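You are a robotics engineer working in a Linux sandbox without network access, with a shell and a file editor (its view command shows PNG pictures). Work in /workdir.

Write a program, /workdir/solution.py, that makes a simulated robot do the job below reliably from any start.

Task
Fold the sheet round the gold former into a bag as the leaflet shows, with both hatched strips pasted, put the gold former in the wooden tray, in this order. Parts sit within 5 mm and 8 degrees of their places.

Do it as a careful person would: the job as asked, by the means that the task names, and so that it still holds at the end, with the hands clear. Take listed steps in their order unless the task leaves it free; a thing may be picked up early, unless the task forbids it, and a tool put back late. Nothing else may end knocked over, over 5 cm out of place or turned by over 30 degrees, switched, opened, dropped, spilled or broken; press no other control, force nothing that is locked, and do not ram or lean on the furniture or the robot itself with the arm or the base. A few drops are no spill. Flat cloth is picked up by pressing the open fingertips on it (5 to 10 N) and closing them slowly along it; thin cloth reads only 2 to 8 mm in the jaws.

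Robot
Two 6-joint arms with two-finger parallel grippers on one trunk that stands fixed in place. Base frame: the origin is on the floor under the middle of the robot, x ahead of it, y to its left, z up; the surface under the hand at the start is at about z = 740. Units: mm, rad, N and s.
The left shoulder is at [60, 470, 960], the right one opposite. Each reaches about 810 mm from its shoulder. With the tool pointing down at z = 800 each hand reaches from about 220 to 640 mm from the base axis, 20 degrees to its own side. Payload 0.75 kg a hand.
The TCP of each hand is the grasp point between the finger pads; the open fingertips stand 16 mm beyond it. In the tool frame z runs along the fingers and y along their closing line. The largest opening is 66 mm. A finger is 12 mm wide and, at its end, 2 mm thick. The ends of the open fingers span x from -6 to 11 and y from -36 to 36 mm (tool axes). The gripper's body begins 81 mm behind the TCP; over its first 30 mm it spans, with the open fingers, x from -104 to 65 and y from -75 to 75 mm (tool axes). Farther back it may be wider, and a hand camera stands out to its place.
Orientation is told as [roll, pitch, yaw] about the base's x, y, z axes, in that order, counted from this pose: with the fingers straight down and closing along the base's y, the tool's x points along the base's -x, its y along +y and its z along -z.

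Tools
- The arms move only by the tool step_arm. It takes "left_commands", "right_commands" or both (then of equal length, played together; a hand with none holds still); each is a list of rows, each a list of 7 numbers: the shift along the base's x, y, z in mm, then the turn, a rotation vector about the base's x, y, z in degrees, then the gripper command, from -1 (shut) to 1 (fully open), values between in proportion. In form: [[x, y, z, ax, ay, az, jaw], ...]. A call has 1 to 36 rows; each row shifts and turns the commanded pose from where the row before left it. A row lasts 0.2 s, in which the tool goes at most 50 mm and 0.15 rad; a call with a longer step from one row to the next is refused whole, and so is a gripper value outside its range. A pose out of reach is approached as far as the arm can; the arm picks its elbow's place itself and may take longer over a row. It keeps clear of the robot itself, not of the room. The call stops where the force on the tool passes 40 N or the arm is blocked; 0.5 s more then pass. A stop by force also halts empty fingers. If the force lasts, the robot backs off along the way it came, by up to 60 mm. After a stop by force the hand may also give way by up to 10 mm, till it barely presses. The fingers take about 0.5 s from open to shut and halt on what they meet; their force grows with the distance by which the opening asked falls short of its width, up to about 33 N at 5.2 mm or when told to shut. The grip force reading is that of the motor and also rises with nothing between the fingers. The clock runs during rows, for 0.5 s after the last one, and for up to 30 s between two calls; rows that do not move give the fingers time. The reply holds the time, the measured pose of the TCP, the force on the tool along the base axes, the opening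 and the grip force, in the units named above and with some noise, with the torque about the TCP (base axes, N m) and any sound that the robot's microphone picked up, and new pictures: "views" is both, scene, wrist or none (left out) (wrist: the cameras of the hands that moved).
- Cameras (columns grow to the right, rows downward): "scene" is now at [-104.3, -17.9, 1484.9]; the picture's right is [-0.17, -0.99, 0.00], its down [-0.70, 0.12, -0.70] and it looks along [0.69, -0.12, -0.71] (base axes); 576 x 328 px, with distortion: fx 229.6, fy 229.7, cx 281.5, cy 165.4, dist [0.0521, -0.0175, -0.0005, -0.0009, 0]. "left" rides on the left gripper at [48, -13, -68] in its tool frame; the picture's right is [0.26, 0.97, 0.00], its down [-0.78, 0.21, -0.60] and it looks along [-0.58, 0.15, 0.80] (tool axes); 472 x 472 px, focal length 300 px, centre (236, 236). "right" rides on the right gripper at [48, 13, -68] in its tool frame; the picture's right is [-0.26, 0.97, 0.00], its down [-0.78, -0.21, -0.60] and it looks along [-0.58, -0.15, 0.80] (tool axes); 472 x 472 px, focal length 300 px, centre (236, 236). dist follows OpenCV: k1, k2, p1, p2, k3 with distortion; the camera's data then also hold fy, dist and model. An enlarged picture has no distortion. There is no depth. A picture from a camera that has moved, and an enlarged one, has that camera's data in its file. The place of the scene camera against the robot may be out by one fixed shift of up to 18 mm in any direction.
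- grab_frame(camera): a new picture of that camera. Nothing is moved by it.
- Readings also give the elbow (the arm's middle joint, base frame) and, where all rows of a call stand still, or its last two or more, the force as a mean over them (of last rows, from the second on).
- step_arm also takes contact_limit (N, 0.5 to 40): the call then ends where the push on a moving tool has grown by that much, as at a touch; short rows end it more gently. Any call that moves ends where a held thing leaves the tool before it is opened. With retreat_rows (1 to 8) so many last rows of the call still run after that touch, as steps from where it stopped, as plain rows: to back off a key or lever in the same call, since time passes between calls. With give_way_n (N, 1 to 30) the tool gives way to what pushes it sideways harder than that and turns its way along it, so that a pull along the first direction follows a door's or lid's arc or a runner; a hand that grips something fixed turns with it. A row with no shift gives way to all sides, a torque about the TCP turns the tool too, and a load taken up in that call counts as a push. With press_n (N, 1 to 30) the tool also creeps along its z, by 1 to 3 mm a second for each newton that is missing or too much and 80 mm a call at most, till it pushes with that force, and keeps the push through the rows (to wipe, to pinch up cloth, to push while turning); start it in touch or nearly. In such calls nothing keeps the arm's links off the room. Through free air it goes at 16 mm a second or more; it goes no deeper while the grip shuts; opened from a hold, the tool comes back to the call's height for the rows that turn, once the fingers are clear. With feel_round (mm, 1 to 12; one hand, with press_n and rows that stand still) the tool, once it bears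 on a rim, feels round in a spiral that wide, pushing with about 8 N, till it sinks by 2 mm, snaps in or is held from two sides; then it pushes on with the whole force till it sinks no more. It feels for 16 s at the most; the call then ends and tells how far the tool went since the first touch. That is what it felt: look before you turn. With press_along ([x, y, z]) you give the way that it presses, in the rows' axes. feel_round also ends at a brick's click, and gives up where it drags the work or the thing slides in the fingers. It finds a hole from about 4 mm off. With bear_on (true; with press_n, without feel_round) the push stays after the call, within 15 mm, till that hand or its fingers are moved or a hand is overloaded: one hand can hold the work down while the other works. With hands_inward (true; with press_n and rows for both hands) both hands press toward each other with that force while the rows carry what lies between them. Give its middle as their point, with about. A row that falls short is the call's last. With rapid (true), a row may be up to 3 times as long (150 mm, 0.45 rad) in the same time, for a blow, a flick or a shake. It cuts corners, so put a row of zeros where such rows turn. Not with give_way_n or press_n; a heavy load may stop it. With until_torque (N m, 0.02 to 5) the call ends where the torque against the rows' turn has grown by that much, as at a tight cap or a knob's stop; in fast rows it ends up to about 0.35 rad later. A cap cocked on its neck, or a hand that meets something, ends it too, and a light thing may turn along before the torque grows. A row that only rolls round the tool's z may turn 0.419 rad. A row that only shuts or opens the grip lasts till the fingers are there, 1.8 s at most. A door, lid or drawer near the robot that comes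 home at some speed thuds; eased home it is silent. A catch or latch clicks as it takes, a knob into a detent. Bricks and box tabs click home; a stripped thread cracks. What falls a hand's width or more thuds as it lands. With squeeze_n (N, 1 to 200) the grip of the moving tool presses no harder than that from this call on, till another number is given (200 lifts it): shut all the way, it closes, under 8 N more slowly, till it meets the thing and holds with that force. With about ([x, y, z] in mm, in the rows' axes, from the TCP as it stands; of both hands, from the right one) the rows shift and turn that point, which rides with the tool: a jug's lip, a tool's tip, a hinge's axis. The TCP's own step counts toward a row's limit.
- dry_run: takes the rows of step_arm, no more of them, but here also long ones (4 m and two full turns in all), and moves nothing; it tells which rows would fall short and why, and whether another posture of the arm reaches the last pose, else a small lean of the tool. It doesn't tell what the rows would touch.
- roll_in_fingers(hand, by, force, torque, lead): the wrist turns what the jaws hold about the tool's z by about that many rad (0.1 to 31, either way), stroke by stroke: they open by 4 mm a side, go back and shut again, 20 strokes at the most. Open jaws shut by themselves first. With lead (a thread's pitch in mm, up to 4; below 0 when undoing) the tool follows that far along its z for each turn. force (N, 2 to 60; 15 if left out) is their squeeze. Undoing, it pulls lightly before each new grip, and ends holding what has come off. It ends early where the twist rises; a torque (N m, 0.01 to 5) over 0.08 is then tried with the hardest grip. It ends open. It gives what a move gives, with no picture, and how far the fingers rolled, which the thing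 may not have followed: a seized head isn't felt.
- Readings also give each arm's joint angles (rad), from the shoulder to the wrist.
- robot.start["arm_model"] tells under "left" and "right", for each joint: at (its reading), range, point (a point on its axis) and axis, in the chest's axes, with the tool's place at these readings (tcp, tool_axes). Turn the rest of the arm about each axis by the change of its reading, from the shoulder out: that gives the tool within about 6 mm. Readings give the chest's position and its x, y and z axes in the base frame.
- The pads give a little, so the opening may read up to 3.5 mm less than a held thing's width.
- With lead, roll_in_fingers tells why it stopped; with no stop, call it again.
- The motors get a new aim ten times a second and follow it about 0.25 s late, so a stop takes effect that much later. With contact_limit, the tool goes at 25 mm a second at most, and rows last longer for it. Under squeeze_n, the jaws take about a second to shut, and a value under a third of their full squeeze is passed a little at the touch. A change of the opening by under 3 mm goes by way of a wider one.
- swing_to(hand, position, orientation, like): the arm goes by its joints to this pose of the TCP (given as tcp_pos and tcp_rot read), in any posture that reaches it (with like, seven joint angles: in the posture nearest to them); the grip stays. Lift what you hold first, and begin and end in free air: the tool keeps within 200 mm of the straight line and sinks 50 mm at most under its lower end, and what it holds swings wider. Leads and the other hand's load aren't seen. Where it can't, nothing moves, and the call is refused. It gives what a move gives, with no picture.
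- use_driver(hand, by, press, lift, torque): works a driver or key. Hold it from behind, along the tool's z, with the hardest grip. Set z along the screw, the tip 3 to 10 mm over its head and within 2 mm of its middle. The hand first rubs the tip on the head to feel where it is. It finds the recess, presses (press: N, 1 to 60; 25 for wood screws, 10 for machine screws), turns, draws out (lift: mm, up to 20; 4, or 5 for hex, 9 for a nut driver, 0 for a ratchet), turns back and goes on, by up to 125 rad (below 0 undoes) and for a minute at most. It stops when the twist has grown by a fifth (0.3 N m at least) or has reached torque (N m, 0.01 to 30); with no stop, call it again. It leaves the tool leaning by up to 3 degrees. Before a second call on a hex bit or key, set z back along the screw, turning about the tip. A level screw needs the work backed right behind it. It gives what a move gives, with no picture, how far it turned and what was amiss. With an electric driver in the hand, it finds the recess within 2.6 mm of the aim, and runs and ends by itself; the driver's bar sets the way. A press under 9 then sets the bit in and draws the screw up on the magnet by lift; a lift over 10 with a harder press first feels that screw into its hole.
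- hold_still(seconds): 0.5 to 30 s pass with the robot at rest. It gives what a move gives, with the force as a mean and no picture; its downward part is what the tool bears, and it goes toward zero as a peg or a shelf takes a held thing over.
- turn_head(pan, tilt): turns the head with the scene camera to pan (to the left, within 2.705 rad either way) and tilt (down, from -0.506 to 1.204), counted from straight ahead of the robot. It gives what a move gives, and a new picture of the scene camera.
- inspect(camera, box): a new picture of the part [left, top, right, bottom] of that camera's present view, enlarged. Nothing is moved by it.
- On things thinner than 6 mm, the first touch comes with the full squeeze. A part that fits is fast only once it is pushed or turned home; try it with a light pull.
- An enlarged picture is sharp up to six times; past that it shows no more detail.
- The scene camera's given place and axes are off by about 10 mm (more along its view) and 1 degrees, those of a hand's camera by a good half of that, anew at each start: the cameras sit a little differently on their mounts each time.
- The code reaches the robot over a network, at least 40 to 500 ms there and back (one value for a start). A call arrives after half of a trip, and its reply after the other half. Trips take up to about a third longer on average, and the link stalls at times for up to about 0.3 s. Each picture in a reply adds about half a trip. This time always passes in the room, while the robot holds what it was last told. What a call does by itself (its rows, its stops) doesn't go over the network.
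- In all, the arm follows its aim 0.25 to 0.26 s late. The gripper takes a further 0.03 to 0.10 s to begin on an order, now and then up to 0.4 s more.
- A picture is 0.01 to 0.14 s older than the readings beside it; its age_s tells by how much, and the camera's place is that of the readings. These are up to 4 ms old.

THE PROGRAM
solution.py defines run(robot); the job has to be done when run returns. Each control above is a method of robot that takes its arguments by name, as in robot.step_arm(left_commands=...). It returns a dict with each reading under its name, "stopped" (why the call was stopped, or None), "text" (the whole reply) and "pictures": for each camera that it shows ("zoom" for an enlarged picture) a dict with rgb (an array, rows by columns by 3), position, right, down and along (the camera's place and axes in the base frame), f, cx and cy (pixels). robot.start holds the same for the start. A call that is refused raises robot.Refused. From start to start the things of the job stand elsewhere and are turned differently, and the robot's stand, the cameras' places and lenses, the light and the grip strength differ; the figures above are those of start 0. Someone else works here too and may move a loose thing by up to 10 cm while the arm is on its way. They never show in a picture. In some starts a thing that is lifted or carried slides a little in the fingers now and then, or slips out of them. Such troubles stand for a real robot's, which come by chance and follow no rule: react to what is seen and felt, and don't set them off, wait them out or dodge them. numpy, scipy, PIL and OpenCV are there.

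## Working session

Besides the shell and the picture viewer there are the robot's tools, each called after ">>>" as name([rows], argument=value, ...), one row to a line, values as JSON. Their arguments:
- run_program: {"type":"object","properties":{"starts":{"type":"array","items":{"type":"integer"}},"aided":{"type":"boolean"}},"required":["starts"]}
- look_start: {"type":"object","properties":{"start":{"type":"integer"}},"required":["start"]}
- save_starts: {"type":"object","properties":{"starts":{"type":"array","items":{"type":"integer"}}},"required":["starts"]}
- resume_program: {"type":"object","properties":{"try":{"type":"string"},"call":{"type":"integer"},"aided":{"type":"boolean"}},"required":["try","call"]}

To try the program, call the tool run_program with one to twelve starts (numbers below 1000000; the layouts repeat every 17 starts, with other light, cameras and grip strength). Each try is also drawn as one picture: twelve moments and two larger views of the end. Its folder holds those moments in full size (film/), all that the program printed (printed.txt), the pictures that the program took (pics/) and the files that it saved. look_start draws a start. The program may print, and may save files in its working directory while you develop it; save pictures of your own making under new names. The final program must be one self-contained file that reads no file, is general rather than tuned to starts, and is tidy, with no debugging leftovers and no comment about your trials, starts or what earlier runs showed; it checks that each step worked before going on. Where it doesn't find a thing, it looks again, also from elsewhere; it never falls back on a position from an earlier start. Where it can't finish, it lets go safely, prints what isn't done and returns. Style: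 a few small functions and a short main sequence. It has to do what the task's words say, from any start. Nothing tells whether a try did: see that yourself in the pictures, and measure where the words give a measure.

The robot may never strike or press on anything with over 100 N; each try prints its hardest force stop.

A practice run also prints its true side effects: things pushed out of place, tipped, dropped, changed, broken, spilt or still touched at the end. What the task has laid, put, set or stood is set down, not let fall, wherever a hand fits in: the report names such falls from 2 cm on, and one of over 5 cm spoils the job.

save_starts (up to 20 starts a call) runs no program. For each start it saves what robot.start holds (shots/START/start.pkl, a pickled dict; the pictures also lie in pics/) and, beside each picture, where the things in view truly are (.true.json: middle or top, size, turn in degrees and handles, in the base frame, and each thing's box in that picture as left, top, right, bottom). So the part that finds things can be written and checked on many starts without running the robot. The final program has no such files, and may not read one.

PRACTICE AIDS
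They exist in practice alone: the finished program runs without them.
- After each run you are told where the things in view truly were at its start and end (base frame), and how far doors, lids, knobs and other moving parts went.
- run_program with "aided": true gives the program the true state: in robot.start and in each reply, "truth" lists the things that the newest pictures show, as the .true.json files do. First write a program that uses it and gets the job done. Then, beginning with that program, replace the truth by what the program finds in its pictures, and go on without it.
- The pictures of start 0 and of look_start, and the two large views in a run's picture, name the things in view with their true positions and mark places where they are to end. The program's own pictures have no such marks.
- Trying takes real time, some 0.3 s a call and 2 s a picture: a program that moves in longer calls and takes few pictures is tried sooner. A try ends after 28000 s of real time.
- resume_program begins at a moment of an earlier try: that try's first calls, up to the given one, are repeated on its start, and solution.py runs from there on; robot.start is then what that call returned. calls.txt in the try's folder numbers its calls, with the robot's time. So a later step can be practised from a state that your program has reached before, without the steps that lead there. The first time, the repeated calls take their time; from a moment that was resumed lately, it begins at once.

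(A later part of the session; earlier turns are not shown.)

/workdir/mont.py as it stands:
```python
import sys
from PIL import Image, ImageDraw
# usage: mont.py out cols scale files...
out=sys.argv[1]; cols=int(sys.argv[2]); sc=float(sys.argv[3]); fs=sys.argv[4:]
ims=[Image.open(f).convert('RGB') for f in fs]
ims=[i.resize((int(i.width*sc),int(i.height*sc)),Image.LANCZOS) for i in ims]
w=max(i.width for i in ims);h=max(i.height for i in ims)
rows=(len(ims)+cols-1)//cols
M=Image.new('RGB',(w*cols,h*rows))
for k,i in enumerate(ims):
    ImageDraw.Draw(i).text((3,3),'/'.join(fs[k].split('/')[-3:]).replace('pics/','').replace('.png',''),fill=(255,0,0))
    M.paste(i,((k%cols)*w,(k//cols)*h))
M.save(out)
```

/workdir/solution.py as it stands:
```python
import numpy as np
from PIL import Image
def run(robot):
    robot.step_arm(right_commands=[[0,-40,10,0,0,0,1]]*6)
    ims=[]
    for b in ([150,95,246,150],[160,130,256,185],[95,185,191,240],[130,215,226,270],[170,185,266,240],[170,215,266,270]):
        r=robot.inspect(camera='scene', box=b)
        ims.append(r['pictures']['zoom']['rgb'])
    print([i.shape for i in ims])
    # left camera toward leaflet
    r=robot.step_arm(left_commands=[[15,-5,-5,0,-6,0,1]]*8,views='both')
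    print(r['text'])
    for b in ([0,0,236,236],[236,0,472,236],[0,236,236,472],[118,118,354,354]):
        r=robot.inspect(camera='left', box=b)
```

```bash
cd /workdir; cat > geo.py <<'E'
import json,numpy as np,collections
acc=collections.defaultdict(list)
for s in range(17):
    d={}
    for c in ('scene','left','right'):
        for x in json.load(open(f'shots/{s}/pics/000_{c}.true.json'))['things']: d[x['name']]=x
    sh=d['white scored sheet']; a=np.radians(sh['yaw']+90); o=np.array(sh['centre']);o[2]=740
    R=np.array([[np.cos(a),-np.sin(a),0],[np.sin(a),np.cos(a),0],[0,0,1]])
    for k,x in d.items():
        if 'sheet' in k or 'former' in k:
            for f in ('centre','pivot'):
                if f in x: acc[k,f].append(R.T@(np.array(x[f])-o))
            if 'handles' in x: acc[k,'h'].append(R.T@(np.array(x['handles'][0])-o))
            if 'now' in x: acc[k,'now'].append([x['now']])
    print(s,[(k,x.get('centre'),x.get('size'),x.get('yaw')) for k,x in d.items() if 'sheet' not in k and k not in ('gold former','paste bottle','wooden tray','tray')])
for k in sorted(acc): print(k,np.mean(acc[k],0).round(1),np.std(acc[k],0).round(1))
E
python3 geo.py; python3 mont.py pics/m1.png 3 1 $(for s in 1 2 3 5 6 8 9 10 11 13 14 16; do echo shots/$s/pics/000_scene.png; done)
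```

```text
0 []
1 [('leaflet', [738.0, 136.0, 873.0], [420.0, 193.0, 265.0], -89.0)]
2 []
3 [('leaflet', [774.0, 93.0, 873.0], [420.0, 193.0, 265.0], -77.0)]
4 [('leaflet', [764.0, 250.0, 873.0], [420.0, 193.0, 265.0], -101.0)]
5 []
6 [('leaflet', [651.0, 199.0, 873.0], [420.0, 193.0, 265.0], -89.0), ('finished printed bag', [710.0, -130.0, 820.0], [100.0, 50.0, 160.0], -98.0)]
7 []
8 [('leaflet', [687.0, 233.0, 873.0], [420.0, 193.0, 265.0], -95.0)]
9 [('leaflet', [648.0, 83.0, 873.0], [420.0, 193.0, 265.0], -95.0), ('finished printed bag', [760.0, -280.0, 820.0], [100.0, 50.0, 160.0], -98.0)]
10 [('leaflet', [773.0, 94.0, 873.0], [420.0, 193.0, 265.0], -103.0)]
11 [('banded paper ream', [690.0, 610.0, 751.0], [330.0, 210.0, 22.0], 2.0)]
12 [('leaflet', [756.0, 195.0, 873.0], [420.0, 193.0, 265.0], -100.0)]
13 [('leaflet', [728.0, 348.0, 873.0], [420.0, 193.0, 265.0], -88.0), ('finished printed bag', [760.0, -80.0, 820.0], [100.0, 50.0, 160.0], -98.0)]
14 [('leaflet', [701.0, 257.0, 873.0], [420.0, 193.0, 265.0], -77.0)]
15 [('leaflet', [760.0, 63.0, 873.0], [420.0, 193.0, 265.0], -90.0)]
16 [('leaflet', [675.0, 254.0, 873.0], [420.0, 193.0, 265.0], -85.0)]
('gold former', 'centre') [33.7 -0.  25. ] [0.4 0.5 0. ]
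('white scored sheet', 'centre') [0. 0. 0.] [0. 0. 0.]
('white scored sheet bottom flap', 'centre') [-1.024e+02  1.000e-01  8.000e+00] [0.5 0.6 0. ]
('white scored sheet bottom flap', 'h') [-119.   -0.   14.] [0.3 0.7 0. ]
('white scored sheet bottom flap', 'now') [19.9] [0.]
('white scored sheet bottom flap', 'pivot') [-81.3  -0.1   0. ] [0.5 0.5 0. ]
('white scored sheet left back flap', 'centre') [  1.1 127.8  20. ] [0.8 0.5 0. ]
('white scored sheet left back flap', 'now') [6.4] [0.]
('white scored sheet left back flap', 'pivot') [ 1.5 98.8 10. ] [0.7 0.4 0. ]
('white scored sheet left point flap', 'centre') [-95.7 126.   19. ] [0.9 0.6 0. ]
('white scored sheet left point flap', 'h') [-105.9  130.4   20. ] [0.7 0.7 0. ]
('white scored sheet left point flap', 'now') [0.] [0.]
('white scored sheet left point flap', 'pivot') [-80.1 122.3  18. ] [0.7 0.5 0. ]
('white scored sheet left side flap', 'centre') [ 1.4 74.4  5. ] [0.5 0.5 0. ]
('white scored sheet left side flap', 'now') [11.4] [0.]
('white scored sheet left side flap', 'pivot') [ 1.4 49.8  0. ] [0.6 0.5 0. ]
('white scored sheet left tuck flap', 'centre') [-92.   74.4   5. ] [0.5 0.7 0. ]
('white scored sheet left tuck flap', 'h') [-100.6   74.5    5. ] [0.7 0.7 0. ]
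('white scored sheet left tuck flap', 'now') [0.] [0.]
('white scored sheet left tuck flap', 'pivot') [-78.6  74.5   5. ] [0.6 0.5 0. ]
('white scored sheet right back flap', 'centre') [   1.  -129.3   20. ] [0.7 0.5 0. ]
('white scored sheet right back flap', 'now') [6.4] [0.]
('white scored sheet right back flap', 'pivot') [   1.4 -100.3   11. ] [0.7 0.5 0. ]
('white scored sheet right point flap', 'centre') [ -95.8 -127.4   19. ] [0.7 0.6 0. ]
('white scored sheet right point flap', 'h') [-106.  -131.8   21. ] [0.8 0.6 0. ]
('white scored sheet right point flap', 'now') [0.] [0.]
('white scored sheet right point flap', 'pivot') [ -80.  -123.7   18. ] [0.7 0.5 0. ]
('white scored sheet right side flap', 'centre') [  1.4 -75.3   6. ] [0.6 0.5 0. ]
('white scored sheet right side flap', 'now') [11.4] [0.]
('white scored sheet right side flap', 'pivot') [  1.4 -50.1   0. ] [0.4 0.5 0. ]
('white scored sheet right tuck flap', 'centre') [-92.  -75.2   6. ] [0.5 0.6 0. ]
('white scored sheet right tuck flap', 'h') [-100.6  -75.4    6. ] [0.7 0.6 0. ]
('white scored sheet right tuck flap', 'now') [0.] [0.]
('white scored sheet right tuck flap', 'pivot') [-78.6 -75.4   6. ] [0.5 0.4 0. ]
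```

View /workdir/pics/m1.png

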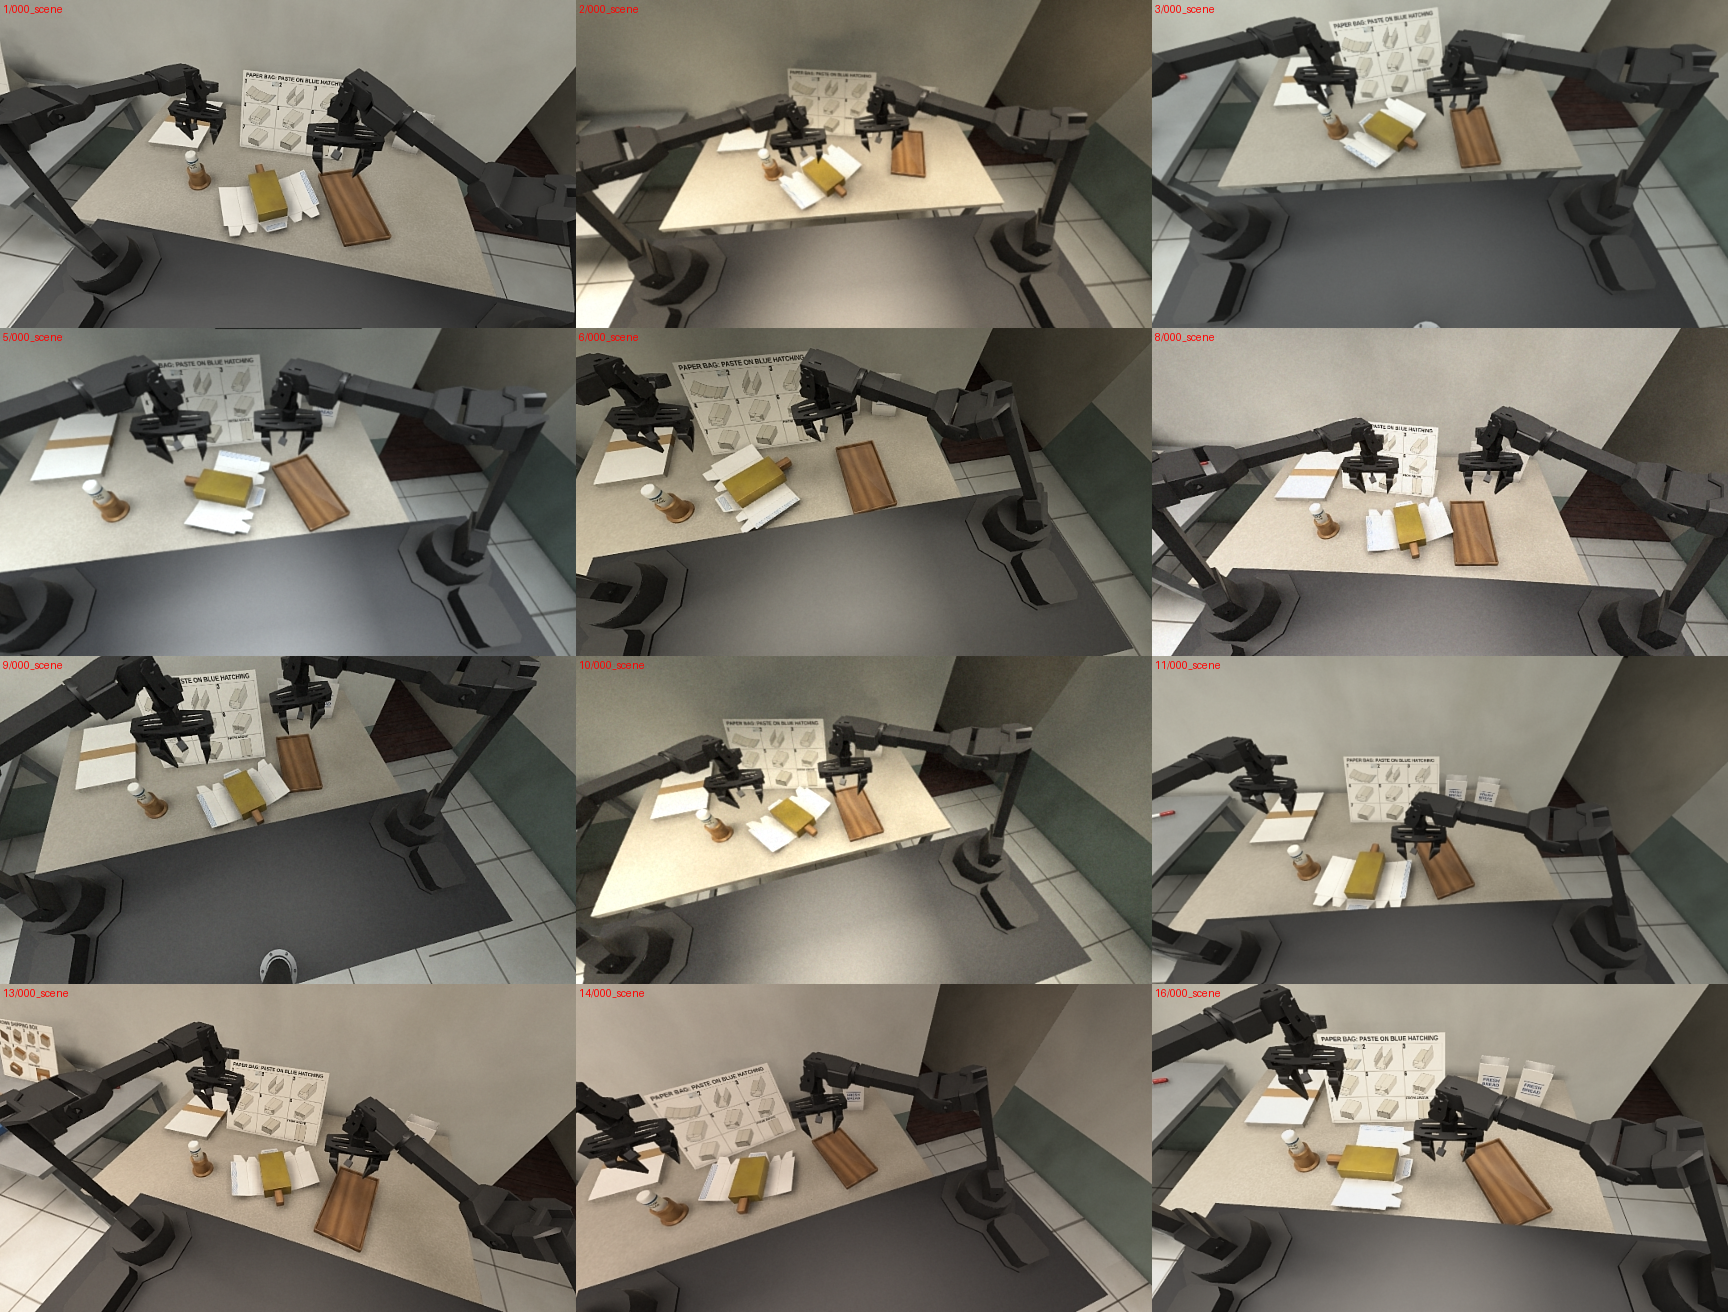

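```bash
mkdir -p /workdir/src /workdir/exp; cd /workdir; cat > src/base.py <<'E'
import numpy as np
import cv2
from scipy.spatial.transform import Rotation

TABLE = 740.0
SHOULDER = {'left': np.array([60.0, 470.0, 960.0]), 'right': np.array([60.0, -470.0, 960.0])}
SENSE = {'left': -1.0, 'right': 1.0}
UPPER, UPPER_BEND, FORE, HAND = 305.9, 0.196, 300.0, 200.0
LIMITS = np.array([[-3.054, 3.054], [-1.815, 1.221], [0.035, 3.106], [-3.054, 3.054], [-1.832, 2.199], [-3.054, 3.054]])
DOWN = np.diag([-1.0, 1.0, -1.0])
FLANGE = np.array([[0.0, 0, 1], [0, 1, 0], [-1, 0, 0]])
Z = np.array([0.0, 0.0, 1.0])


def rot(v):
    return Rotation.from_rotvec(v).as_matrix()


def rotvec(m):
    return Rotation.from_matrix(m).as_rotvec()


def rx(a):
    c, s = np.cos(a), np.sin(a)
    return np.array([[1, 0, 0], [0, c, -s], [0, s, c]])


def ry(a):
    c, s = np.cos(a), np.sin(a)
    return np.array([[c, 0, s], [0, 1, 0], [-s, 0, c]])


def rz(a):
    c, s = np.cos(a), np.sin(a)
    return np.array([[c, -s, 0], [s, c, 0], [0, 0, 1]])


def unit(v):
    v = np.asarray(v, float)
    return v / np.linalg.norm(v)


def wrap(a):
    return (a + np.pi) % (2 * np.pi) - np.pi


def forward(side, q):
    s = SENSE[side]
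    r = rz(s * q[0])
    elbow = SHOULDER[side] + r @ ry(q[1] + UPPER_BEND) @ [0, 0, UPPER]
    r = r @ ry(q[1] + q[2] - np.pi / 2)
    wrist = elbow + r[:, 0] * FORE
    r = r @ rx(s * q[3]) @ ry(q[4]) @ rx(s * q[5]) @ FLANGE
    return wrist + HAND * r[:, 2], r


def inverse(side, p, r):
    s = SENSE[side]
    w = p - HAND * r[:, 2] - SHOULDER[side]
    d = np.linalg.norm(w)
    if d > UPPER + FORE - 1:
        return None
    az = np.arctan2(w[1], w[0])
    rise = np.arcsin(w[2] / d)
    lean = np.pi / 2 - rise - np.arccos((UPPER ** 2 + d * d - FORE ** 2) / (2 * UPPER * d))
    dip = np.arccos((FORE ** 2 + d * d - UPPER ** 2) / (2 * FORE * d)) - rise
    m = (rz(az) @ ry(dip)).T @ r @ FLANGE.T
    return np.array([s * az, lean - UPPER_BEND, dip + np.pi / 2 - lean + UPPER_BEND,
                     s * np.arctan2(m[1, 0], -m[2, 0]), np.arccos(np.clip(m[0, 0], -1, 1)),
                     s * np.arctan2(m[0, 1], m[0, 2])])


def read_pose(reply, side):
    return (np.array(reply[side + '_tcp_pos'], float),
            Rotation.from_euler('xyz', reply[side + '_tcp_rot']).as_matrix() @ DOWN)


def read_joints(reply, side):
    return np.delete(np.array(reply[side + '_joint angles'], float), 2)
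E
cat > src/explib.py <<'E'

np.set_printoptions(precision=2, suppress=True, linewidth=200)
import pickle
class X:
    """experiment helper: tracks commanded pose"""
    def __init__(s, robot):
        s.r = robot; s.last = robot.start; s.log=[]
        s.p = {}; s.R = {}; s.j = {}
        for h in ('left', 'right'):
            s.p[h], s.R[h] = read_pose(robot.start, h)
            s.j[h] = float(np.clip(robot.start[h+'_width']/33-1,-1,1))
    def rows(s, h, p=None, R=None, jaw=None, v=30, w=0.12, n=None):
        p = s.p[h] if p is None else np.array(p, float); R = s.R[h] if R is None else R
        if jaw is not None: s.j[h] = jaw
        d = p - s.p[h]; a = rotvec(R @ s.R[h].T)
        n = n or max(1, int(np.ceil(max(np.linalg.norm(d)/v, np.linalg.norm(a)/w))))
        s.p[h], s.R[h] = p, R
        return [[*map(float,d/n), *map(float,np.degrees(a/n)), s.j[h]]]*n
    def send(s, h, rows, tag='', **kw):
        for i in range(0, len(rows), 36):
            s.last = s.r.step_arm(**{h+'_commands': rows[i:i+36]}, **kw)
            if s.last['stopped']: break
        s.rep(h, tag)
        if s.last['stopped'] or 'press_n' in kw: s.p[h], s.R[h] = read_pose(s.last, h)
        return s.last
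    def go(s, h, p=None, R=None, jaw=None, v=30, w=0.12, tag='', n=None, **kw):
        return s.send(h, s.rows(h, p, R, jaw, v, w, n), tag, **kw)
    def rep(s, h, tag=''):
        if tag is None: return
        p, R = read_pose(s.last, h); L = s.last
        print(f"{tag} t={L['time']} {h[0]} at {p} err {p-s.p[h]} rerr {np.degrees(rotvec(R@s.R[h].T)).round(1)} F {L[h+'_wrist_force']} w {L[h+'_width']} g {L[h+'_finger_force']}", L['stopped'] or '')
    def zoom(s, P, w=96, cam=None):
        c = s.scene if hasattr(s,'scene') else s.getscene()
        d = np.array(P,float)-c['position']; x = np.array([d@c['right'], d@c['down']])/(d@c['along'])
        r2 = x@x; x = x*(1+0.0521*r2-0.0175*r2*r2)
        u, v = c['cx']+c['f']*x[0], c['cy']+c['f']*x[1]; h = w*328/576
        u = np.clip(u, w/2, 576-w/2); v = np.clip(v, h/2, 328-h/2)
        s.last = s.r.inspect(camera='scene', box=[int(u-w/2), int(v-h/2), int(u+w/2), int(v+h/2)])
        return s.last
    def getscene(s):
        pics = s.r.start.get('pictures', {})
        s.scene = pics['scene'] if 'scene' in pics else s.r.grab_frame(camera='scene')['pictures']['scene']
        return s.scene
def truth(reply):
    t = reply.get('truth') or []
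    if isinstance(t, dict): t = t.get('things', t)
    return {x['name'].replace('white scored ', '').replace('sheet ', '').replace(' flap',''): x for x in t}
def state(reply, tag=''):
    t = truth(reply)
    print(tag, 'TRUTH', ' '.join(f"{''.join(w[0] for w in k.split()).upper()}={t[k]['now']}" for k in ('left side','left back','right side','right back','left tuck','right tuck','left point','right point','bottom') if k in t),
          *[f"| {k} {t[k]['centre']} {t[k]['yaw']} t{t[k]['tilt']}" for k in ('sheet', 'gold former', 'paste bottle') if k in t])
def sheet_frame(reply):
    t = truth(reply)['sheet']; A = rz(np.radians(t['yaw']+90)); o = np.array([*t['centre'][:2], TABLE])
    return o, A
def tool(z, y):
    z = unit(z); y = np.array(y, float); y = unit(y-(y@z)*z)
    return np.column_stack([np.cross(y, z), y, z])
E
cat > mk.sh <<'E'
#!/bin/bash
cd /workdir; cat src/base.py src/explib.py "$@" > solution.py
E
chmod +x mk.sh
cat > exp/e1.py <<'E'
def run(robot):
    x = X(robot); print(type(robot.start['truth'])); state(robot.start)
    for h in ('left','right'):
        q=read_joints(robot.start,h); p,R=forward(h,q); print(p, np.degrees(rotvec(R@x.R[h].T)), inverse(h,p,R)-q)
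    b = np.array(truth(robot.start)['paste bottle']['centre'])
    h='left'
    x.go(h,[b[0],b[1],930],DOWN)
    x.go(h); x.go(h); x.go(h,x.p[h]+[0,0,0.2]); x.go(h,x.p[h]+[0,0,-0.2],views='wrist')
    x.zoom([b[0],b[1],900])
    x.go(h,[b[0],b[1],865],v=10,views='wrist')
    x.zoom([b[0],b[1],880])
    r=x.go(h,jaw=-1,squeeze_n=8); print(r['text'])
    x.go(h,[b[0],b[1],970],v=10,views='wrist')
    state(x.zoom([b[0],b[1],920]))
    x.go(h,[400,330,980],ry(0.9)@DOWN,views='wrist')
    state(x.zoom([370,330,950]))
    print(truth(x.last)['paste bottle'])
E
./mk.sh exp/e1.py
```

```text
(no output)
```

>>> run_program(starts=[4], aided=true)

```text
start 4: the program ran to its end; ended at 22 s after 13 calls; force stops 0; side effects: bg paste is still touched; picture: runs/004_start4/film.png
truly, at the start (base frame, mm): white scored sheet middle [348.0, 166.0, 740.0], turned -94.0 degrees; gold former middle [381.0, 163.0, 765.0], turned -94.0 degrees; tray top [399.0, -83.0, 745.0], turned -95.0 degrees; paste bottle middle [430.0, 430.0, 821.0], turned -90.0 degrees; white scored sheet right back flap middle [340.0, 36.0, 760.0], turned to 6.4 degrees (shut 90.0, open 0.0); white scored sheet right point flap middle [243.0, 45.0, 759.0], turned to -0.0 degrees (shut 90.0, open 0.0); white scored sheet left back flap middle [357.0, 293.0, 760.0], turned to 6.4 degrees (shut 90.0, open 0.0); white scored sheet right tuck flap middle [251.0, 97.0, 746.0], turned to -0.0 degrees (shut 90.0, open 0.0); white scored sheet right side flap middle [344.0, 90.0, 746.0], turned to 11.4 degrees (shut 90.0, open 0.0); wooden tray middle [399.0, -83.0, 750.0], turned -95.0 degrees; white scored sheet left point flap middle [261.0, 298.0, 759.0], turned to -0.0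 degrees (shut 90.0, open 0.0); white scored sheet left side flap middle [354.0, 240.0, 745.0], turned to 11.4 degrees (shut 90.0, open 0.0); white scored sheet left tuck flap middle [261.0, 246.0, 745.0], turned to -0.0 degrees (shut 90.0, open 0.0); white scored sheet bottom flap middle [245.0, 173.0, 748.0], turned to 19.9 degrees (shut 90.0, open 0.0); leaflet middle [764.0, 250.0, 873.0], turned -101.0 degrees
truly, at the end (base frame, mm): white scored sheet middle [348.0, 166.0, 740.0], turned -94.0 degrees; gold former middle [381.0, 163.0, 765.0], turned -94.0 degrees; tray top [399.0, -83.0, 745.0], turned -95.0 degrees; paste bottle middle [368.0, 334.0, 950.0], turned -91.0 degrees; white scored sheet left back flap middle [357.0, 293.0, 760.0], turned to 6.4 degrees (shut 90.0, open 0.0); white scored sheet left side flap middle [354.0, 240.0, 745.0], turned to 11.4 degrees (shut 90.0, open 0.0); white scored sheet left point flap middle [261.0, 298.0, 759.0], turned to -0.0 degrees (shut 90.0, open 0.0); white scored sheet right back flap middle [340.0, 36.0, 760.0], turned to 6.4 degrees (shut 90.0, open 0.0); white scored sheet right point flap middle [243.0, 45.0, 759.0], turned to -0.0 degrees (shut 90.0, open 0.0); white scored sheet left tuck flap middle [261.0, 246.0, 745.0], turned to -0.0 degrees (shut 90.0, open 0.0); white scored sheet right tuck flap middle [251.0, 97.0, 746.0], turned to -0.0 degrees (shut 90.0, open 0.0); white scored sheet right side flap middle [344.0, 90.0, 746.0], turned to 11.4 degrees (shut 90.0, open 0.0); wooden tray middle [399.0, -83.0, 750.0], turned -95.0 degrees; white scored sheet bottom flap middle [245.0, 173.0, 748.0], turned to 19.9 degrees (shut 90.0, open 0.0); leaflet middle [764.0, 250.0, 873.0], turned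 -101.0 degrees
truly, parts that move: white scored sheet right back flap turns from 90 (shut) to 0 (open) degrees: 6.4 at the start, 6.4 to 6.4 on the way, 6.4 at the end; white scored sheet right point flap turns from 90 (shut) to 0 (open) degrees: -0 at the start, -0 to -0 on the way, -0 at the end; white scored sheet left back flap turns from 90 (shut) to 0 (open) degrees: 6.4 at the start, 6.4 to 6.4 on the way, 6.4 at the end; white scored sheet right tuck flap turns from 90 (shut) to 0 (open) degrees: -0 at the start, -0 to -0 on the way, -0 at the end; white scored sheet right side flap turns from 90 (shut) to 0 (open) degrees: 11.4 at the start, 11.4 to 11.4 on the way, 11.4 at the end; white scored sheet left point flap turns from 90 (shut) to 0 (open) degrees: -0 at the start, -0 to -0 on the way, -0 at the end; white scored sheet left side flap turns from 90 (shut) to 0 (open) degrees: 11.4 at the start, 11.4 to 11.4 on the way, 11.4 at the end; white scored sheet left tuck flap turns from 90 (shut) to 0 (open) degrees: -0 at the start, -0 to -0 on the way, -0 at the end
  ] [ 0.  0. -0. -0.  0.  0.]
[ 287.91  -28.77 1016.01] [0.01 0.07 0.06] [ 0. -0.  0.  0. -0.  0.]
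 t=1.8 l at [428.3 429.4 934.4] err [-1.7 -0.6  4.4] rerr [-0.1 -0.4 -0.1] F [1.0, -1.0, 3.5] w 66.0 g 0.1 
 t=2.9 l at [428.6 429.6 932.3] err [-1.4 -0.4  2.3] rerr [-0.1 -0.5 -0.2] F [2.2, -0.7, 3.5] w 66.0 g 0.1 
 t=4.1 l at [428.5 429.7 932. ] err [-1.5 -0.3  2. ] rerr [-0.1 -0.5 -0.2] F [2.0, -0.7, 3.5] w 66.0 g 0.1 
 t=5.2 l at [428.4 430.  931.5] err [-1.6  0.   1.3] rerr [-0.1 -0.5 -0.2] F [0.9, -0.8, 1.8] w 66.0 g 0.1 
 t=6.4 l at [428.3 430.1 931.3] err [-1.7  0.1  1.3] rerr [-0.1 -0.5 -0.2] F [1.0, -0.7, 2.0] w 66.0 g 0.1 
 t=9.7 l at [428.3 430.3 870.2] err [-1.7  0.3  5.2] rerr [-0.2 -0.8 -0.1] F [1.9, -0.4, 3.1] w 66.0 g 0.0 
 t=13.8 l at [427.4 430.  867.2] err [-2.6  0.   2.2] rerr [-0.3 -0.4 -0. ] F [-0.7, 1.1, 1.9] w 37.6 g 7.2 
time: 13.8
left_tcp_pos: [427.4, 430.0, 867.2]
left_tcp_rot: [-0.005, -0.007, 0.0]
left_wrist_force: [-0.7, 1.1, 1.9]
left_mean force: [0.0, -0.21, 2.9]
left_wrist_torque: [-0.15, -0.05, 0.04]
left_width: 37.6
left_finger_force: 7.2
left_joint angles: [0.106, 0.218, 0.0, 1.967, 0.005, 0.949, 0.103]
left_elbow: [181.8, 457.0, 1240.0]
right_tcp_pos: [288.4, -28.9, 1015.2]
right_tcp_rot: [-0.012, 0.007, 0.001]
right_wrist_force: [0.1, 1.8, 0.8]
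right_mean force: [0.36, 0.82, 0.47]
right_wrist_torque: [-0.06, -0.03, -0.01]
right_width: 66.0
right_finger_force: 0.2
right_joint angles: [1.093, 0.518, 0.0, 0.972, 0.0, 1.665, 1.091]
right_elbow: [152.1, -291.9, 1191.1]
left joints allow a turn about the tool's z of: [3.142, -2.967]
chest position: [0.1, -0.1, 960.0]
chest axes: [[1.0, 0.0, 0.0], [0.0, 1.0, 0.0], [0.0, 0.0, 1.0]]
head pan, tilt: [0.389, 0.958]
 t=16.9 l at [425.9 429.8 958.1] err [ -4.1  -0.2 -11.9] rerr [ 0.   1.8 -0.1] F [0.5, 1.4, -6.7] w 37.6 g 6.8 
 TRUTH LS=11.4 LB=6.4 RS=11.4 RB=6.4 LT=-0.0 RT=-0.0 LP=-0.0 RP=-0.0 B=19.9 | sheet [348.0, 166.0, 740.0] -94.0 t0 | gold former [381.0, 163.0, 765.0] -94.0 t0 | paste bottle [430.0, 428.0, 913.0] -89.0 t4
 t=20.4 l at [398.6 334.1 978.9] err [-1.4  4.1 -1.1] rerr [ 0.1 -1.5  0.5] F [-12.9, 3.5, -3.1] w 37.6 g 6.7 
 TRUTH LS=11.4 LB=6.4 RS=11.4 RB=6.4 LT=-0.0 RT=-0.0 LP=-0.0 RP=-0.0 B=19.9 | sheet [348.0, 166.0, 740.0] -94.0 t0 | gold former [381.0, 163.0, 765.0] -94.0 t0 | paste bottle [368.0, 334.0, 950.0] -91.0 t45
{'name': 'paste bottle', 'centre': [368.0, 334.0, 950.0], 'size': [38.0, 38.0, 126.0], 'yaw': -91.0, 'tilt': 45, 'foot_top_z': [891.0, 1009.0]}
```

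```bash
cd /workdir; head -5 runs/004_start4/printed.txt; python3 mont.py pics/m1.png 4 0.9 $(ls runs/004_start4/pics/*left.png | tail -4) runs/004_start4/pics/*zoom.png
```

```text
<class 'list'>
 TRUTH LS=11.4 LB=6.4 RS=11.4 RB=6.4 LT=-0.0 RT=-0.0 LP=-0.0 RP=-0.0 B=19.9 | sheet [348.0, 166.0, 740.0] -94.0 t0 | gold former [381.0, 163.0, 765.0] -94.0 t0 | paste bottle [430.0, 430.0, 821.0] -90.0 t0
[ 379.78  342.65 1037.35] [-0.05 -0.07  0.  ] [ 0.  0. -0. -0.  0.  0.]
[ 287.91  -28.77 1016.01] [0.01 0.07 0.06] [ 0. -0.  0.  0. -0.  0.]
 t=1.8 l at [428.3 429.4 934.4] err [-1.7 -0.6  4.4] rerr [-0.1 -0.4 -0.1] F [1.0, -1.0, 3.5] w 66.0 g 0.1 
```

View /workdir/pics/m1.png

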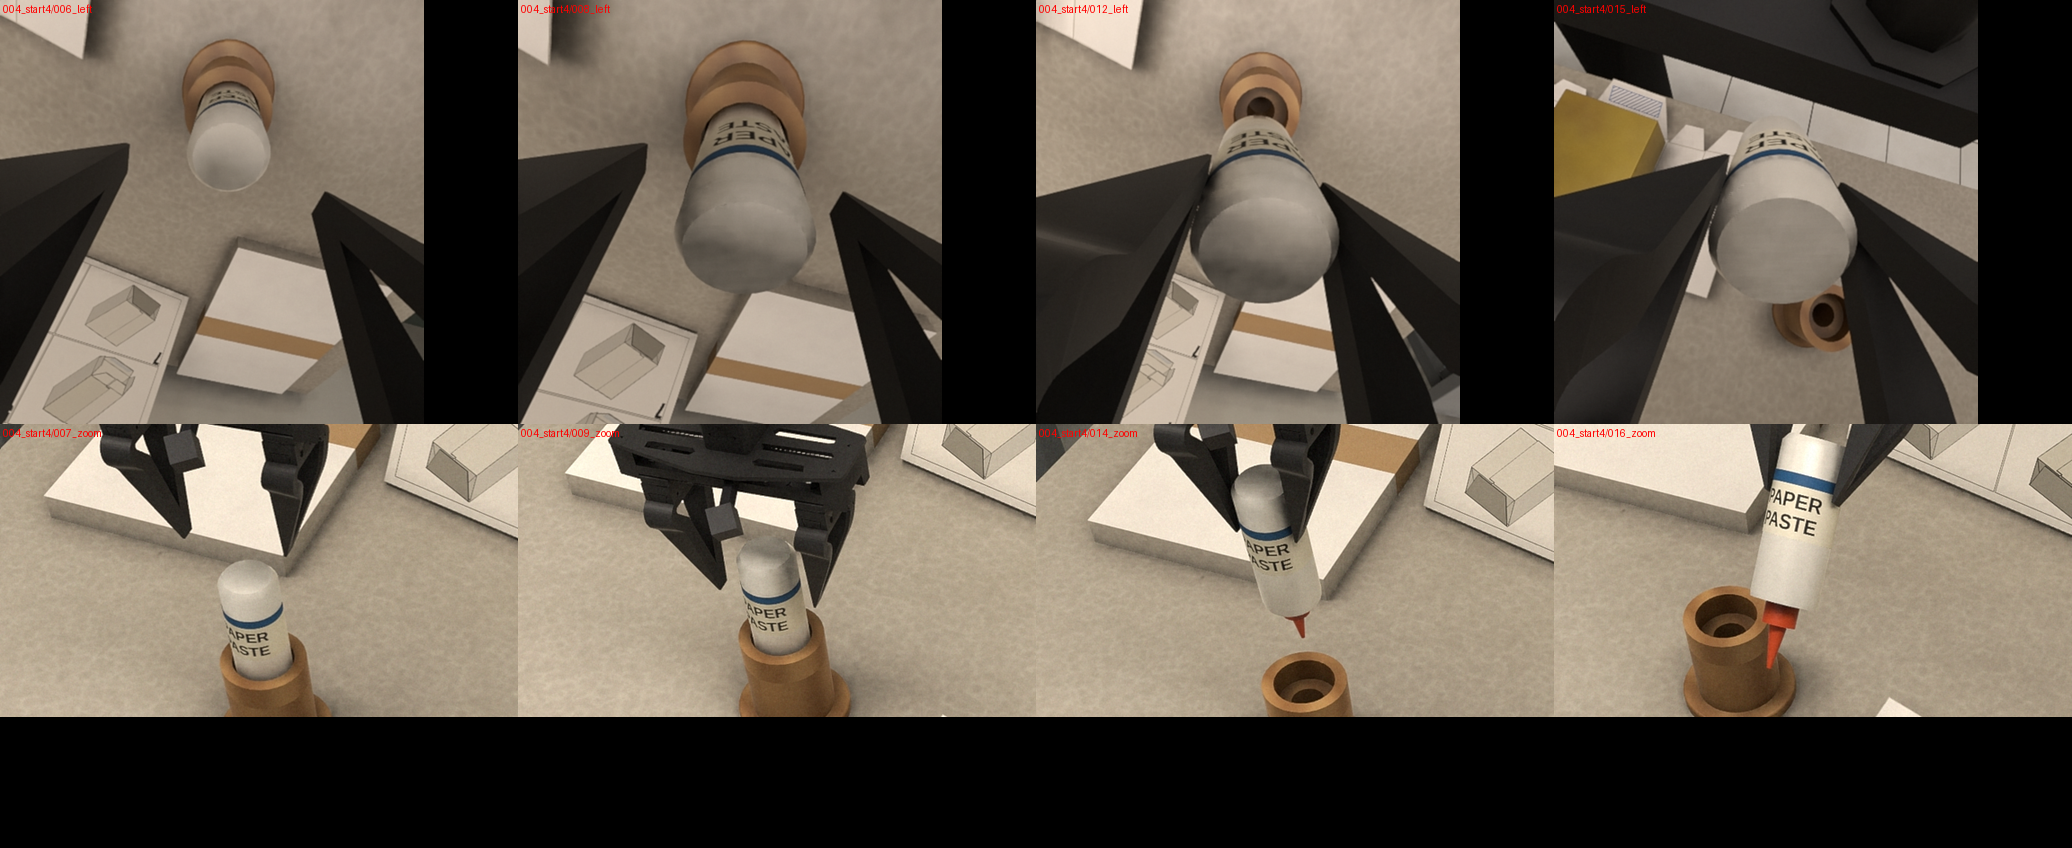

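```bash
cd /workdir; cat > geo2.py <<'E'
import json,numpy as np
from scipy.optimize import least_squares
exec(open('src/base.py').read())
np.set_printoptions(precision=1,suppress=True)
def cam(n): 
    c=json.load(open(f'runs/003_start0/pics/{n}_zoom.json')); return c
C={k:cam(k) for k in('004','005','006')}
# picks in montage coordinates (scale 1.3)
off={'004':(0,423),'005':(748,423),'006':(0,846)}
def px(k,x,y): return np.array([(x-off[k][0])/1.3,(y-off[k][1])/1.3])
o=np.array([352,237,740.]);A=rz(np.radians(2.2))
s1,s2=np.radians(11.4),np.radians(17.8)
def L(u,a,b,sg=1): return np.array([u,sg*(50+a*np.cos(s1)+b*np.cos(s2)),0.5+a*np.sin(s1)+b*np.sin(s2)])
pts=[('005',1069,663,[-77.3,49,49]),('005',1310,616,[-77.3,-49,49]),('005',1107,714,[-77.3,49,1]),('005',1337,668,[-77.3,-49,1]),
('005',975,736,L(-79,50,0)),('005',1452,639,L(-79,51.3,0,-1)),('004',540,648,L(81.5,50,0)),('004',397,648,L(81.5,50,61)),('006',395,993,L(81.5,51.3,0,-1)),('006',504,951,L(81.5,51.3,61,-1))]
def ray(k,p,x):
    c=C[k];R=np.array([c['right'],c['down'],c['along']]).T
    R=rot(x[:3])@R; return A.T@(np.array(c['position'])+x[3:]-o), A.T@R@np.array([(p[0]-c['cx'])/c['f'],(p[1]-c['cy'])/c['f'],1])
def res(x):
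    r=[]
    for k,a,b,P in pts:
        p0,d=ray(k,px(k,a,b),x); r+=list(np.cross(unit(d),np.array(P)-p0))
    return np.r_[r,x[3:]/30]
s=least_squares(res,np.zeros(6));x=s.x;print(np.degrees(x[:3]),x[3:],np.abs(s.fun).max())
def onplane(k,a,b,P0,e1,e2):
    p0,d=ray(k,px(k,a,b),x); return np.linalg.solve(np.column_stack([e1,e2,-d]),p0-P0)[:2]
U=np.array([1.,0,0])
def back(k,a,b,sg): return onplane(k,a,b,L(0,50 if sg>0 else 51.3,0,sg),U,[0,sg*np.cos(s2),np.sin(s2)])
def side(k,a,b,sg): return onplane(k,a,b,L(0,0,0,sg),U,[0,sg*np.cos(s1),np.sin(s1)])
print('LB',[back('005',*p,1) for p in[(809,739),(842,739),(842,745),(827,827),(910,822),(970,739)]])
print('LT',[side('005',*p,1) for p in[(979,735),(998,800),(1061,794),(1097,723)]])
print('RT',[side('005',*p,-1) for p in[(1344,673),(1370,728),(1426,712),(1449,641)]])
print('strip',[back('006',*p,-1) for p in[(471,972),(501,961),(524,1225),(490,1237),(531,1235),(506,1244),(504,951)]])
b=np.radians(19.9)
print('B',[onplane('005',*p,np.array([-81.4,0,0.5]),[-np.cos(b),0,np.sin(b)],[0,1,0]) for p in[(1104,726),(1124,805),(1286,774),(1337,681),(1140,756),(1132,789),(1284,759),(1287,726)]])
print('top',[onplane('006',*p,np.array([0,0,49.]),U,[0,1,0]) for p in[(63,982),(269,947)]])
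for z in (37,39,41,43): print('handle',z,[onplane('006',*p,np.array([0,0,z]),U,[0,1,0]) for p in[(151,902),(206,893),(146,965),(205,955)]])
E
python3 geo2.py
```

```text
[ 0.6 -0.7 -0.1] [-19.4   9.5  -1.2] 0.6628749650530779
LB [array([-76.7,  61.5]), array([-77.6,  49.4]), array([-80.2,  49. ]), array([-114.4,   48. ]), array([-114.9,   18.6]), array([-81. ,   1.6])]
LT [array([-79.5,  48.4]), array([-109. ,   37.2]), array([-109.6,   13.3]), array([-79.9,   2.4])]
RT [array([-79.7,   1.5]), array([-108.6,   13.4]), array([-109.2,   38.4]), array([-79.8,  49.7])]
strip [array([76.2, 42.6]), array([75.8, 58.9]), array([-70.8,  58.8]), array([-70.4,  42.4]), array([-76.8,  61.6]), array([-76.6,  49.6]), array([81.2, 61. ])]
B [array([ 0.4, 49.4]), array([48.4, 31.9]), array([ 49.9, -32.5]), array([  1.6, -48.6]), array([22.6, 30.4]), array([40.4, 30.3]), array([ 41.3, -30.7]), array([ 22.7, -29.7])]
top [array([93.4, 48.1]), array([ 93.1, -48.4])]
handle 37 [array([145.4,  14. ]), array([145.3, -13.1]), array([105.1,  13.8]), array([105. , -14.4])]
handle 39 [array([143.6,  13.3]), array([143.5, -13.7]), array([103.4,  13.1]), array([103.3, -15. ])]
handle 41 [array([141.9,  12.7]), array([141.7, -14.3]), array([101.7,  12.4]), array([101.6, -15.6])]
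handle 43 [array([140.1,  12. ]), array([139.9, -14.9]), array([100.1,  11.8]), array([100. , -16.2])]
```

```bash
cd /workdir; cat >> src/explib.py <<'E'
def settle(x, h, p, n=2, tag=None):
    p = np.array(p, float)
    for i in range(n):
        e = p - read_pose(x.last, h)[0]
        if np.linalg.norm(e) < 1.2: break
        x.go(h, x.p[h] + 0.8*e, tag=None)
    if tag is not None: print(tag, 'settled', read_pose(x.last, h)[0]-p)
E
cat > exp/e2.py <<'E'
def run(robot):
    x = X(robot); o,A=sheet_frame(robot.start); W=lambda *p:o+A@np.array(p,float)
    b = np.array(truth(robot.start)['paste bottle']['centre'])
    h='left'
    x.go('right',[290,-250,1000],tag=None)
    x.go(h,[b[0],b[1],930],DOWN,tag=None)
    x.go(h,[b[0],b[1],855],v=10,tag=None)
    r=x.go(h,jaw=-1,squeeze_n=8)
    x.go(h,[b[0],b[1],970],v=10,tag=None)
    x.go(h,W(60,-148,200),tag=None)
    for u,f in ((60,10),(40,13),(20,16),(0,20),(-25,25),(-50,40)):
        p=W(u,-148,26+100+8); x.go(h,p,v=10,tag=None); settle(x,h,p,tag='')
        r=x.go(h,n=10,squeeze_n=f)
        x.go(h,n=3,squeeze_n=8)
        x.zoom(W(0,-148,36),64)
    print(r['text'][-300:])
    x.go(h,W(60,0,250),tag=None)
    x.zoom(W(0,-148,26),96)
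    print([t for t in x.last['truth'] if 'flap' not in t['name']])
E
./mk.sh exp/e2.py
```

```text
(no output)
```

>>> run_program(starts=[4], aided=true)

```text
start 4: the program ran to its end; ended at 77 s after 44 calls; force stops 0; side effects: bg paste is still touched; picture: runs/005_start4/film.png
truly, at the start (base frame, mm): white scored sheet middle [348.0, 166.0, 740.0], turned -94.0 degrees; gold former middle [381.0, 163.0, 765.0], turned -94.0 degrees; tray top [399.0, -83.0, 745.0], turned -95.0 degrees; paste bottle middle [430.0, 430.0, 821.0], turned -90.0 degrees; white scored sheet right back flap middle [340.0, 36.0, 760.0], turned to 6.4 degrees (shut 90.0, open 0.0); white scored sheet right point flap middle [243.0, 45.0, 759.0], turned to -0.0 degrees (shut 90.0, open 0.0); white scored sheet left back flap middle [357.0, 293.0, 760.0], turned to 6.4 degrees (shut 90.0, open 0.0); white scored sheet right tuck flap middle [251.0, 97.0, 746.0], turned to -0.0 degrees (shut 90.0, open 0.0); white scored sheet right side flap middle [344.0, 90.0, 746.0], turned to 11.4 degrees (shut 90.0, open 0.0); wooden tray middle [399.0, -83.0, 750.0], turned -95.0 degrees; white scored sheet left point flap middle [261.0, 298.0, 759.0], turned to -0.0 degrees (shut 90.0, open 0.0); white scored sheet left side flap middle [354.0, 240.0, 745.0], turned to 11.4 degrees (shut 90.0, open 0.0); white scored sheet left tuck flap middle [261.0, 246.0, 745.0], turned to -0.0 degrees (shut 90.0, open 0.0); white scored sheet bottom flap middle [245.0, 173.0, 748.0], turned to 19.9 degrees (shut 90.0, open 0.0); leaflet middle [764.0, 250.0, 873.0], turned -101.0 degrees
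truly, at the end (base frame, mm): white scored sheet middle [348.0, 166.0, 740.0], turned -94.0 degrees; gold former middle [381.0, 163.0, 765.0], turned -94.0 degrees; tray top [399.0, -83.0, 745.0], turned -95.0 degrees; paste bottle middle [407.0, 165.0, 938.0], turned -90.0 degrees; white scored sheet left side flap middle [354.0, 240.0, 745.0], turned to 11.4 degrees (shut 90.0, open 0.0); white scored sheet right side flap middle [344.0, 90.0, 744.0], turned to 8.5 degrees (shut 90.0, open 0.0); white scored sheet left back flap middle [357.0, 293.0, 760.0], turned to 6.4 degrees (shut 90.0, open 0.0); white scored sheet right back flap middle [340.0, 35.0, 755.0], turned to 5.3 degrees (shut 90.0, open 0.0); white scored sheet bottom flap middle [245.0, 173.0, 748.0], turned to 19.9 degrees (shut 90.0, open 0.0); white scored sheet left tuck flap middle [261.0, 246.0, 745.0], turned to -0.0 degrees (shut 90.0, open 0.0); white scored sheet right tuck flap middle [251.0, 97.0, 744.0], turned to -0.0 degrees (shut 90.0, open 0.0); white scored sheet left point flap middle [261.0, 298.0, 759.0], turned to -0.0 degrees (shut 90.0, open 0.0); white scored sheet right point flap middle [243.0, 44.0, 755.0], turned to -0.0 degrees (shut 90.0, open 0.0); wooden tray middle [399.0, -83.0, 750.0], turned -95.0 degrees; leaflet middle [764.0, 250.0, 873.0], turned -101.0 degrees
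truly, parts that move: white scored sheet right back flap turns from 90 (shut) to 0 (open) degrees: 6.4 at the start, 5.3 to 6.4 on the way, 5.3 at the end; white scored sheet right point flap turns from 90 (shut) to 0 (open) degrees: -0 at the start, -0 to -0 on the way, -0 at the end; white scored sheet left back flap turns from 90 (shut) to 0 (open) degrees: 6.4 at the start, 6.4 to 6.4 on the way, 6.4 at the end; white scored sheet right tuck flap turns from 90 (shut) to 0 (open) degrees: -0 at the start, -0 to -0 on the way, -0 at the end; white scored sheet right side flap turns from 90 (shut) to 0 (open) degrees: 11.4 at the start, 7.6 to 11.4 on the way, 8.5 at the end; white scored sheet left point flap turns from 90 (shut) to 0 (open) degrees: -0 at the start, -0 to -0 on the way, -0 at the end; white scored sheet left side flap turns from 90 (shut) to 0 (open) degrees: 11.4 at the start, 11.4 to 11.4 on the way, 11.4 at the end; white scored sheet left tuck flap turns from 90 (shut) to 0 (open) degrees: -0 at the start, -0 to -0 on the way, -0 at the end
1. ] err [-0.8   2.36 -1.4 ] rerr [ 0.4 -0.3  0.1] F [-6.9, 9.4, -1.3] w 37.6 g 7.8 
 settled [-0.38  0.53  1.6 ]
 t=33.9 l at [377.4  15.2 877.4] err [ -1.42   5.84 -19.16] rerr [ 1.8  0.7 -0. ] F [7.9, -9.9, -1.2] w 37.2 g 13.1 
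 t=35.5 l at [377.7  14.7 880.5] err [ -1.12   5.34 -16.06] rerr [ 1.8  0.7 -0. ] F [-4.5, 6.4, -4.8] w 37.6 g 8.1 
 settled [-0.03 -0.57  2.  ]
 t=43.2 l at [357.8  15.8 876.8] err [ -1.15   4.97 -18.56] rerr [ 2.   0.8 -0. ] F [5.9, -7.2, -2.6] w 37.2 g 15.7 
 t=44.8 l at [358.   15.3 877.1] err [ -0.95   4.47 -18.26] rerr [ 1.8  0.7 -0. ] F [7.2, -11.1, -1.3] w 37.6 g 8.6 
 settled [0.22 0.44 1.2 ]
 t=52.5 l at [337.7  17.3 878. ] err [ -2.02   5.48 -17.92] rerr [ 1.9  0.7 -0. ] F [0.3, 0.0, -3.7] w 37.2 g 20.6 
 t=54.0 l at [337.6  17.3 879.8] err [ -2.12   5.48 -16.12] rerr [ 1.9  0.7 -0. ] F [-2.4, 5.0, -4.5] w 37.6 g 8.8 
 settled [-0.94  0.4  -0.5 ]
 t=61.7 l at [312.1  19.7 875. ] err [ -2.3    6.15 -20.84] rerr [ 2.3  0.8 -0. ] F [1.5, -2.3, -4.5] w 37.2 g 25.3 
 t=63.3 l at [312.2  19.5 876.3] err [ -2.2    5.95 -19.54] rerr [ 2.3  0.8 -0. ] F [-0.7, 2.5, -5.5] w 37.6 g 8.9 
 settled [-0.8  -1.15  1.  ]
 t=71.0 l at [287.7  20.4 876.1] err [ -0.81   5.83 -17.34] rerr [ 2.2  0.4 -0.1] F [2.5, -2.0, -3.4] w 37.2 g 24.7 
 t=72.5 l at [287.4  19.8 876.4] err [ -1.11   5.23 -17.04] rerr [ 2.   0.4 -0. ] F [3.9, -7.4, -2.6] w 37.6 g 8.2 
0.1
right_joint angles: [0.754, -0.11, 0.0, 1.887, 0.005, 1.375, 0.752]
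right_elbow: [79.0, -451.9, 1265.1]
left joints allow a turn about the tool's z of: [4.014, -1.92]
chest position: [0.1, -0.1, 960.0]
chest axes: [[1.0, 0.0, 0.0], [0.0, 1.0, 0.0], [0.0, 0.0, 1.0]]
head pan, tilt: [0.389, 0.958]
[{'name': 'white scored sheet', 'centre': [348.0, 166.0, 740.0], 'size': [100.0, 163.0, 1.0], 'yaw': -94.0, 'tilt': 0, 'foot_top_z': [740.0, 741.0]}, {'name': 'gold former', 'centre': [381.0, 163.0, 765.0], 'size': [98.0, 222.0, 48.0], 'yaw': -94.0, 'tilt': 0, 'foot_top_z': [741.0, 789.0]}, {'name': 'tray', 'top': [399.0, -83.0, 745.0], 'size': [138.0, 278.0], 'yaw': -95.0}, {'name': 'paste bottle', 'centre': [407.0, 165.0, 938.0], 'size': [38.0, 38.0, 126.0], 'yaw': -90.0, 'tilt': 4, 'foot_top_z': [873.0, 1003.0]}, {'name': 'wooden tray', 'centre': [399.0, -83.0, 750.0], 'size': [150.0, 290.0, 20.0], 'yaw': -95.0, 'tilt': 0, 'foot_top_z': [740.0, 760.0]}, {'name': 'leaflet', 'centre': [764.0, 250.0, 873.0], 'size': [420.0, 193.0, 265.0], 'yaw': -101.0, 'tilt': 0, 'foot_top_z': [740.0, 1005.0]}]
```

```bash
cd /workdir; python3 mont.py pics/m1.png 3 1 runs/005_start4/pics/*zoom.png
```

```text
(no output)
```

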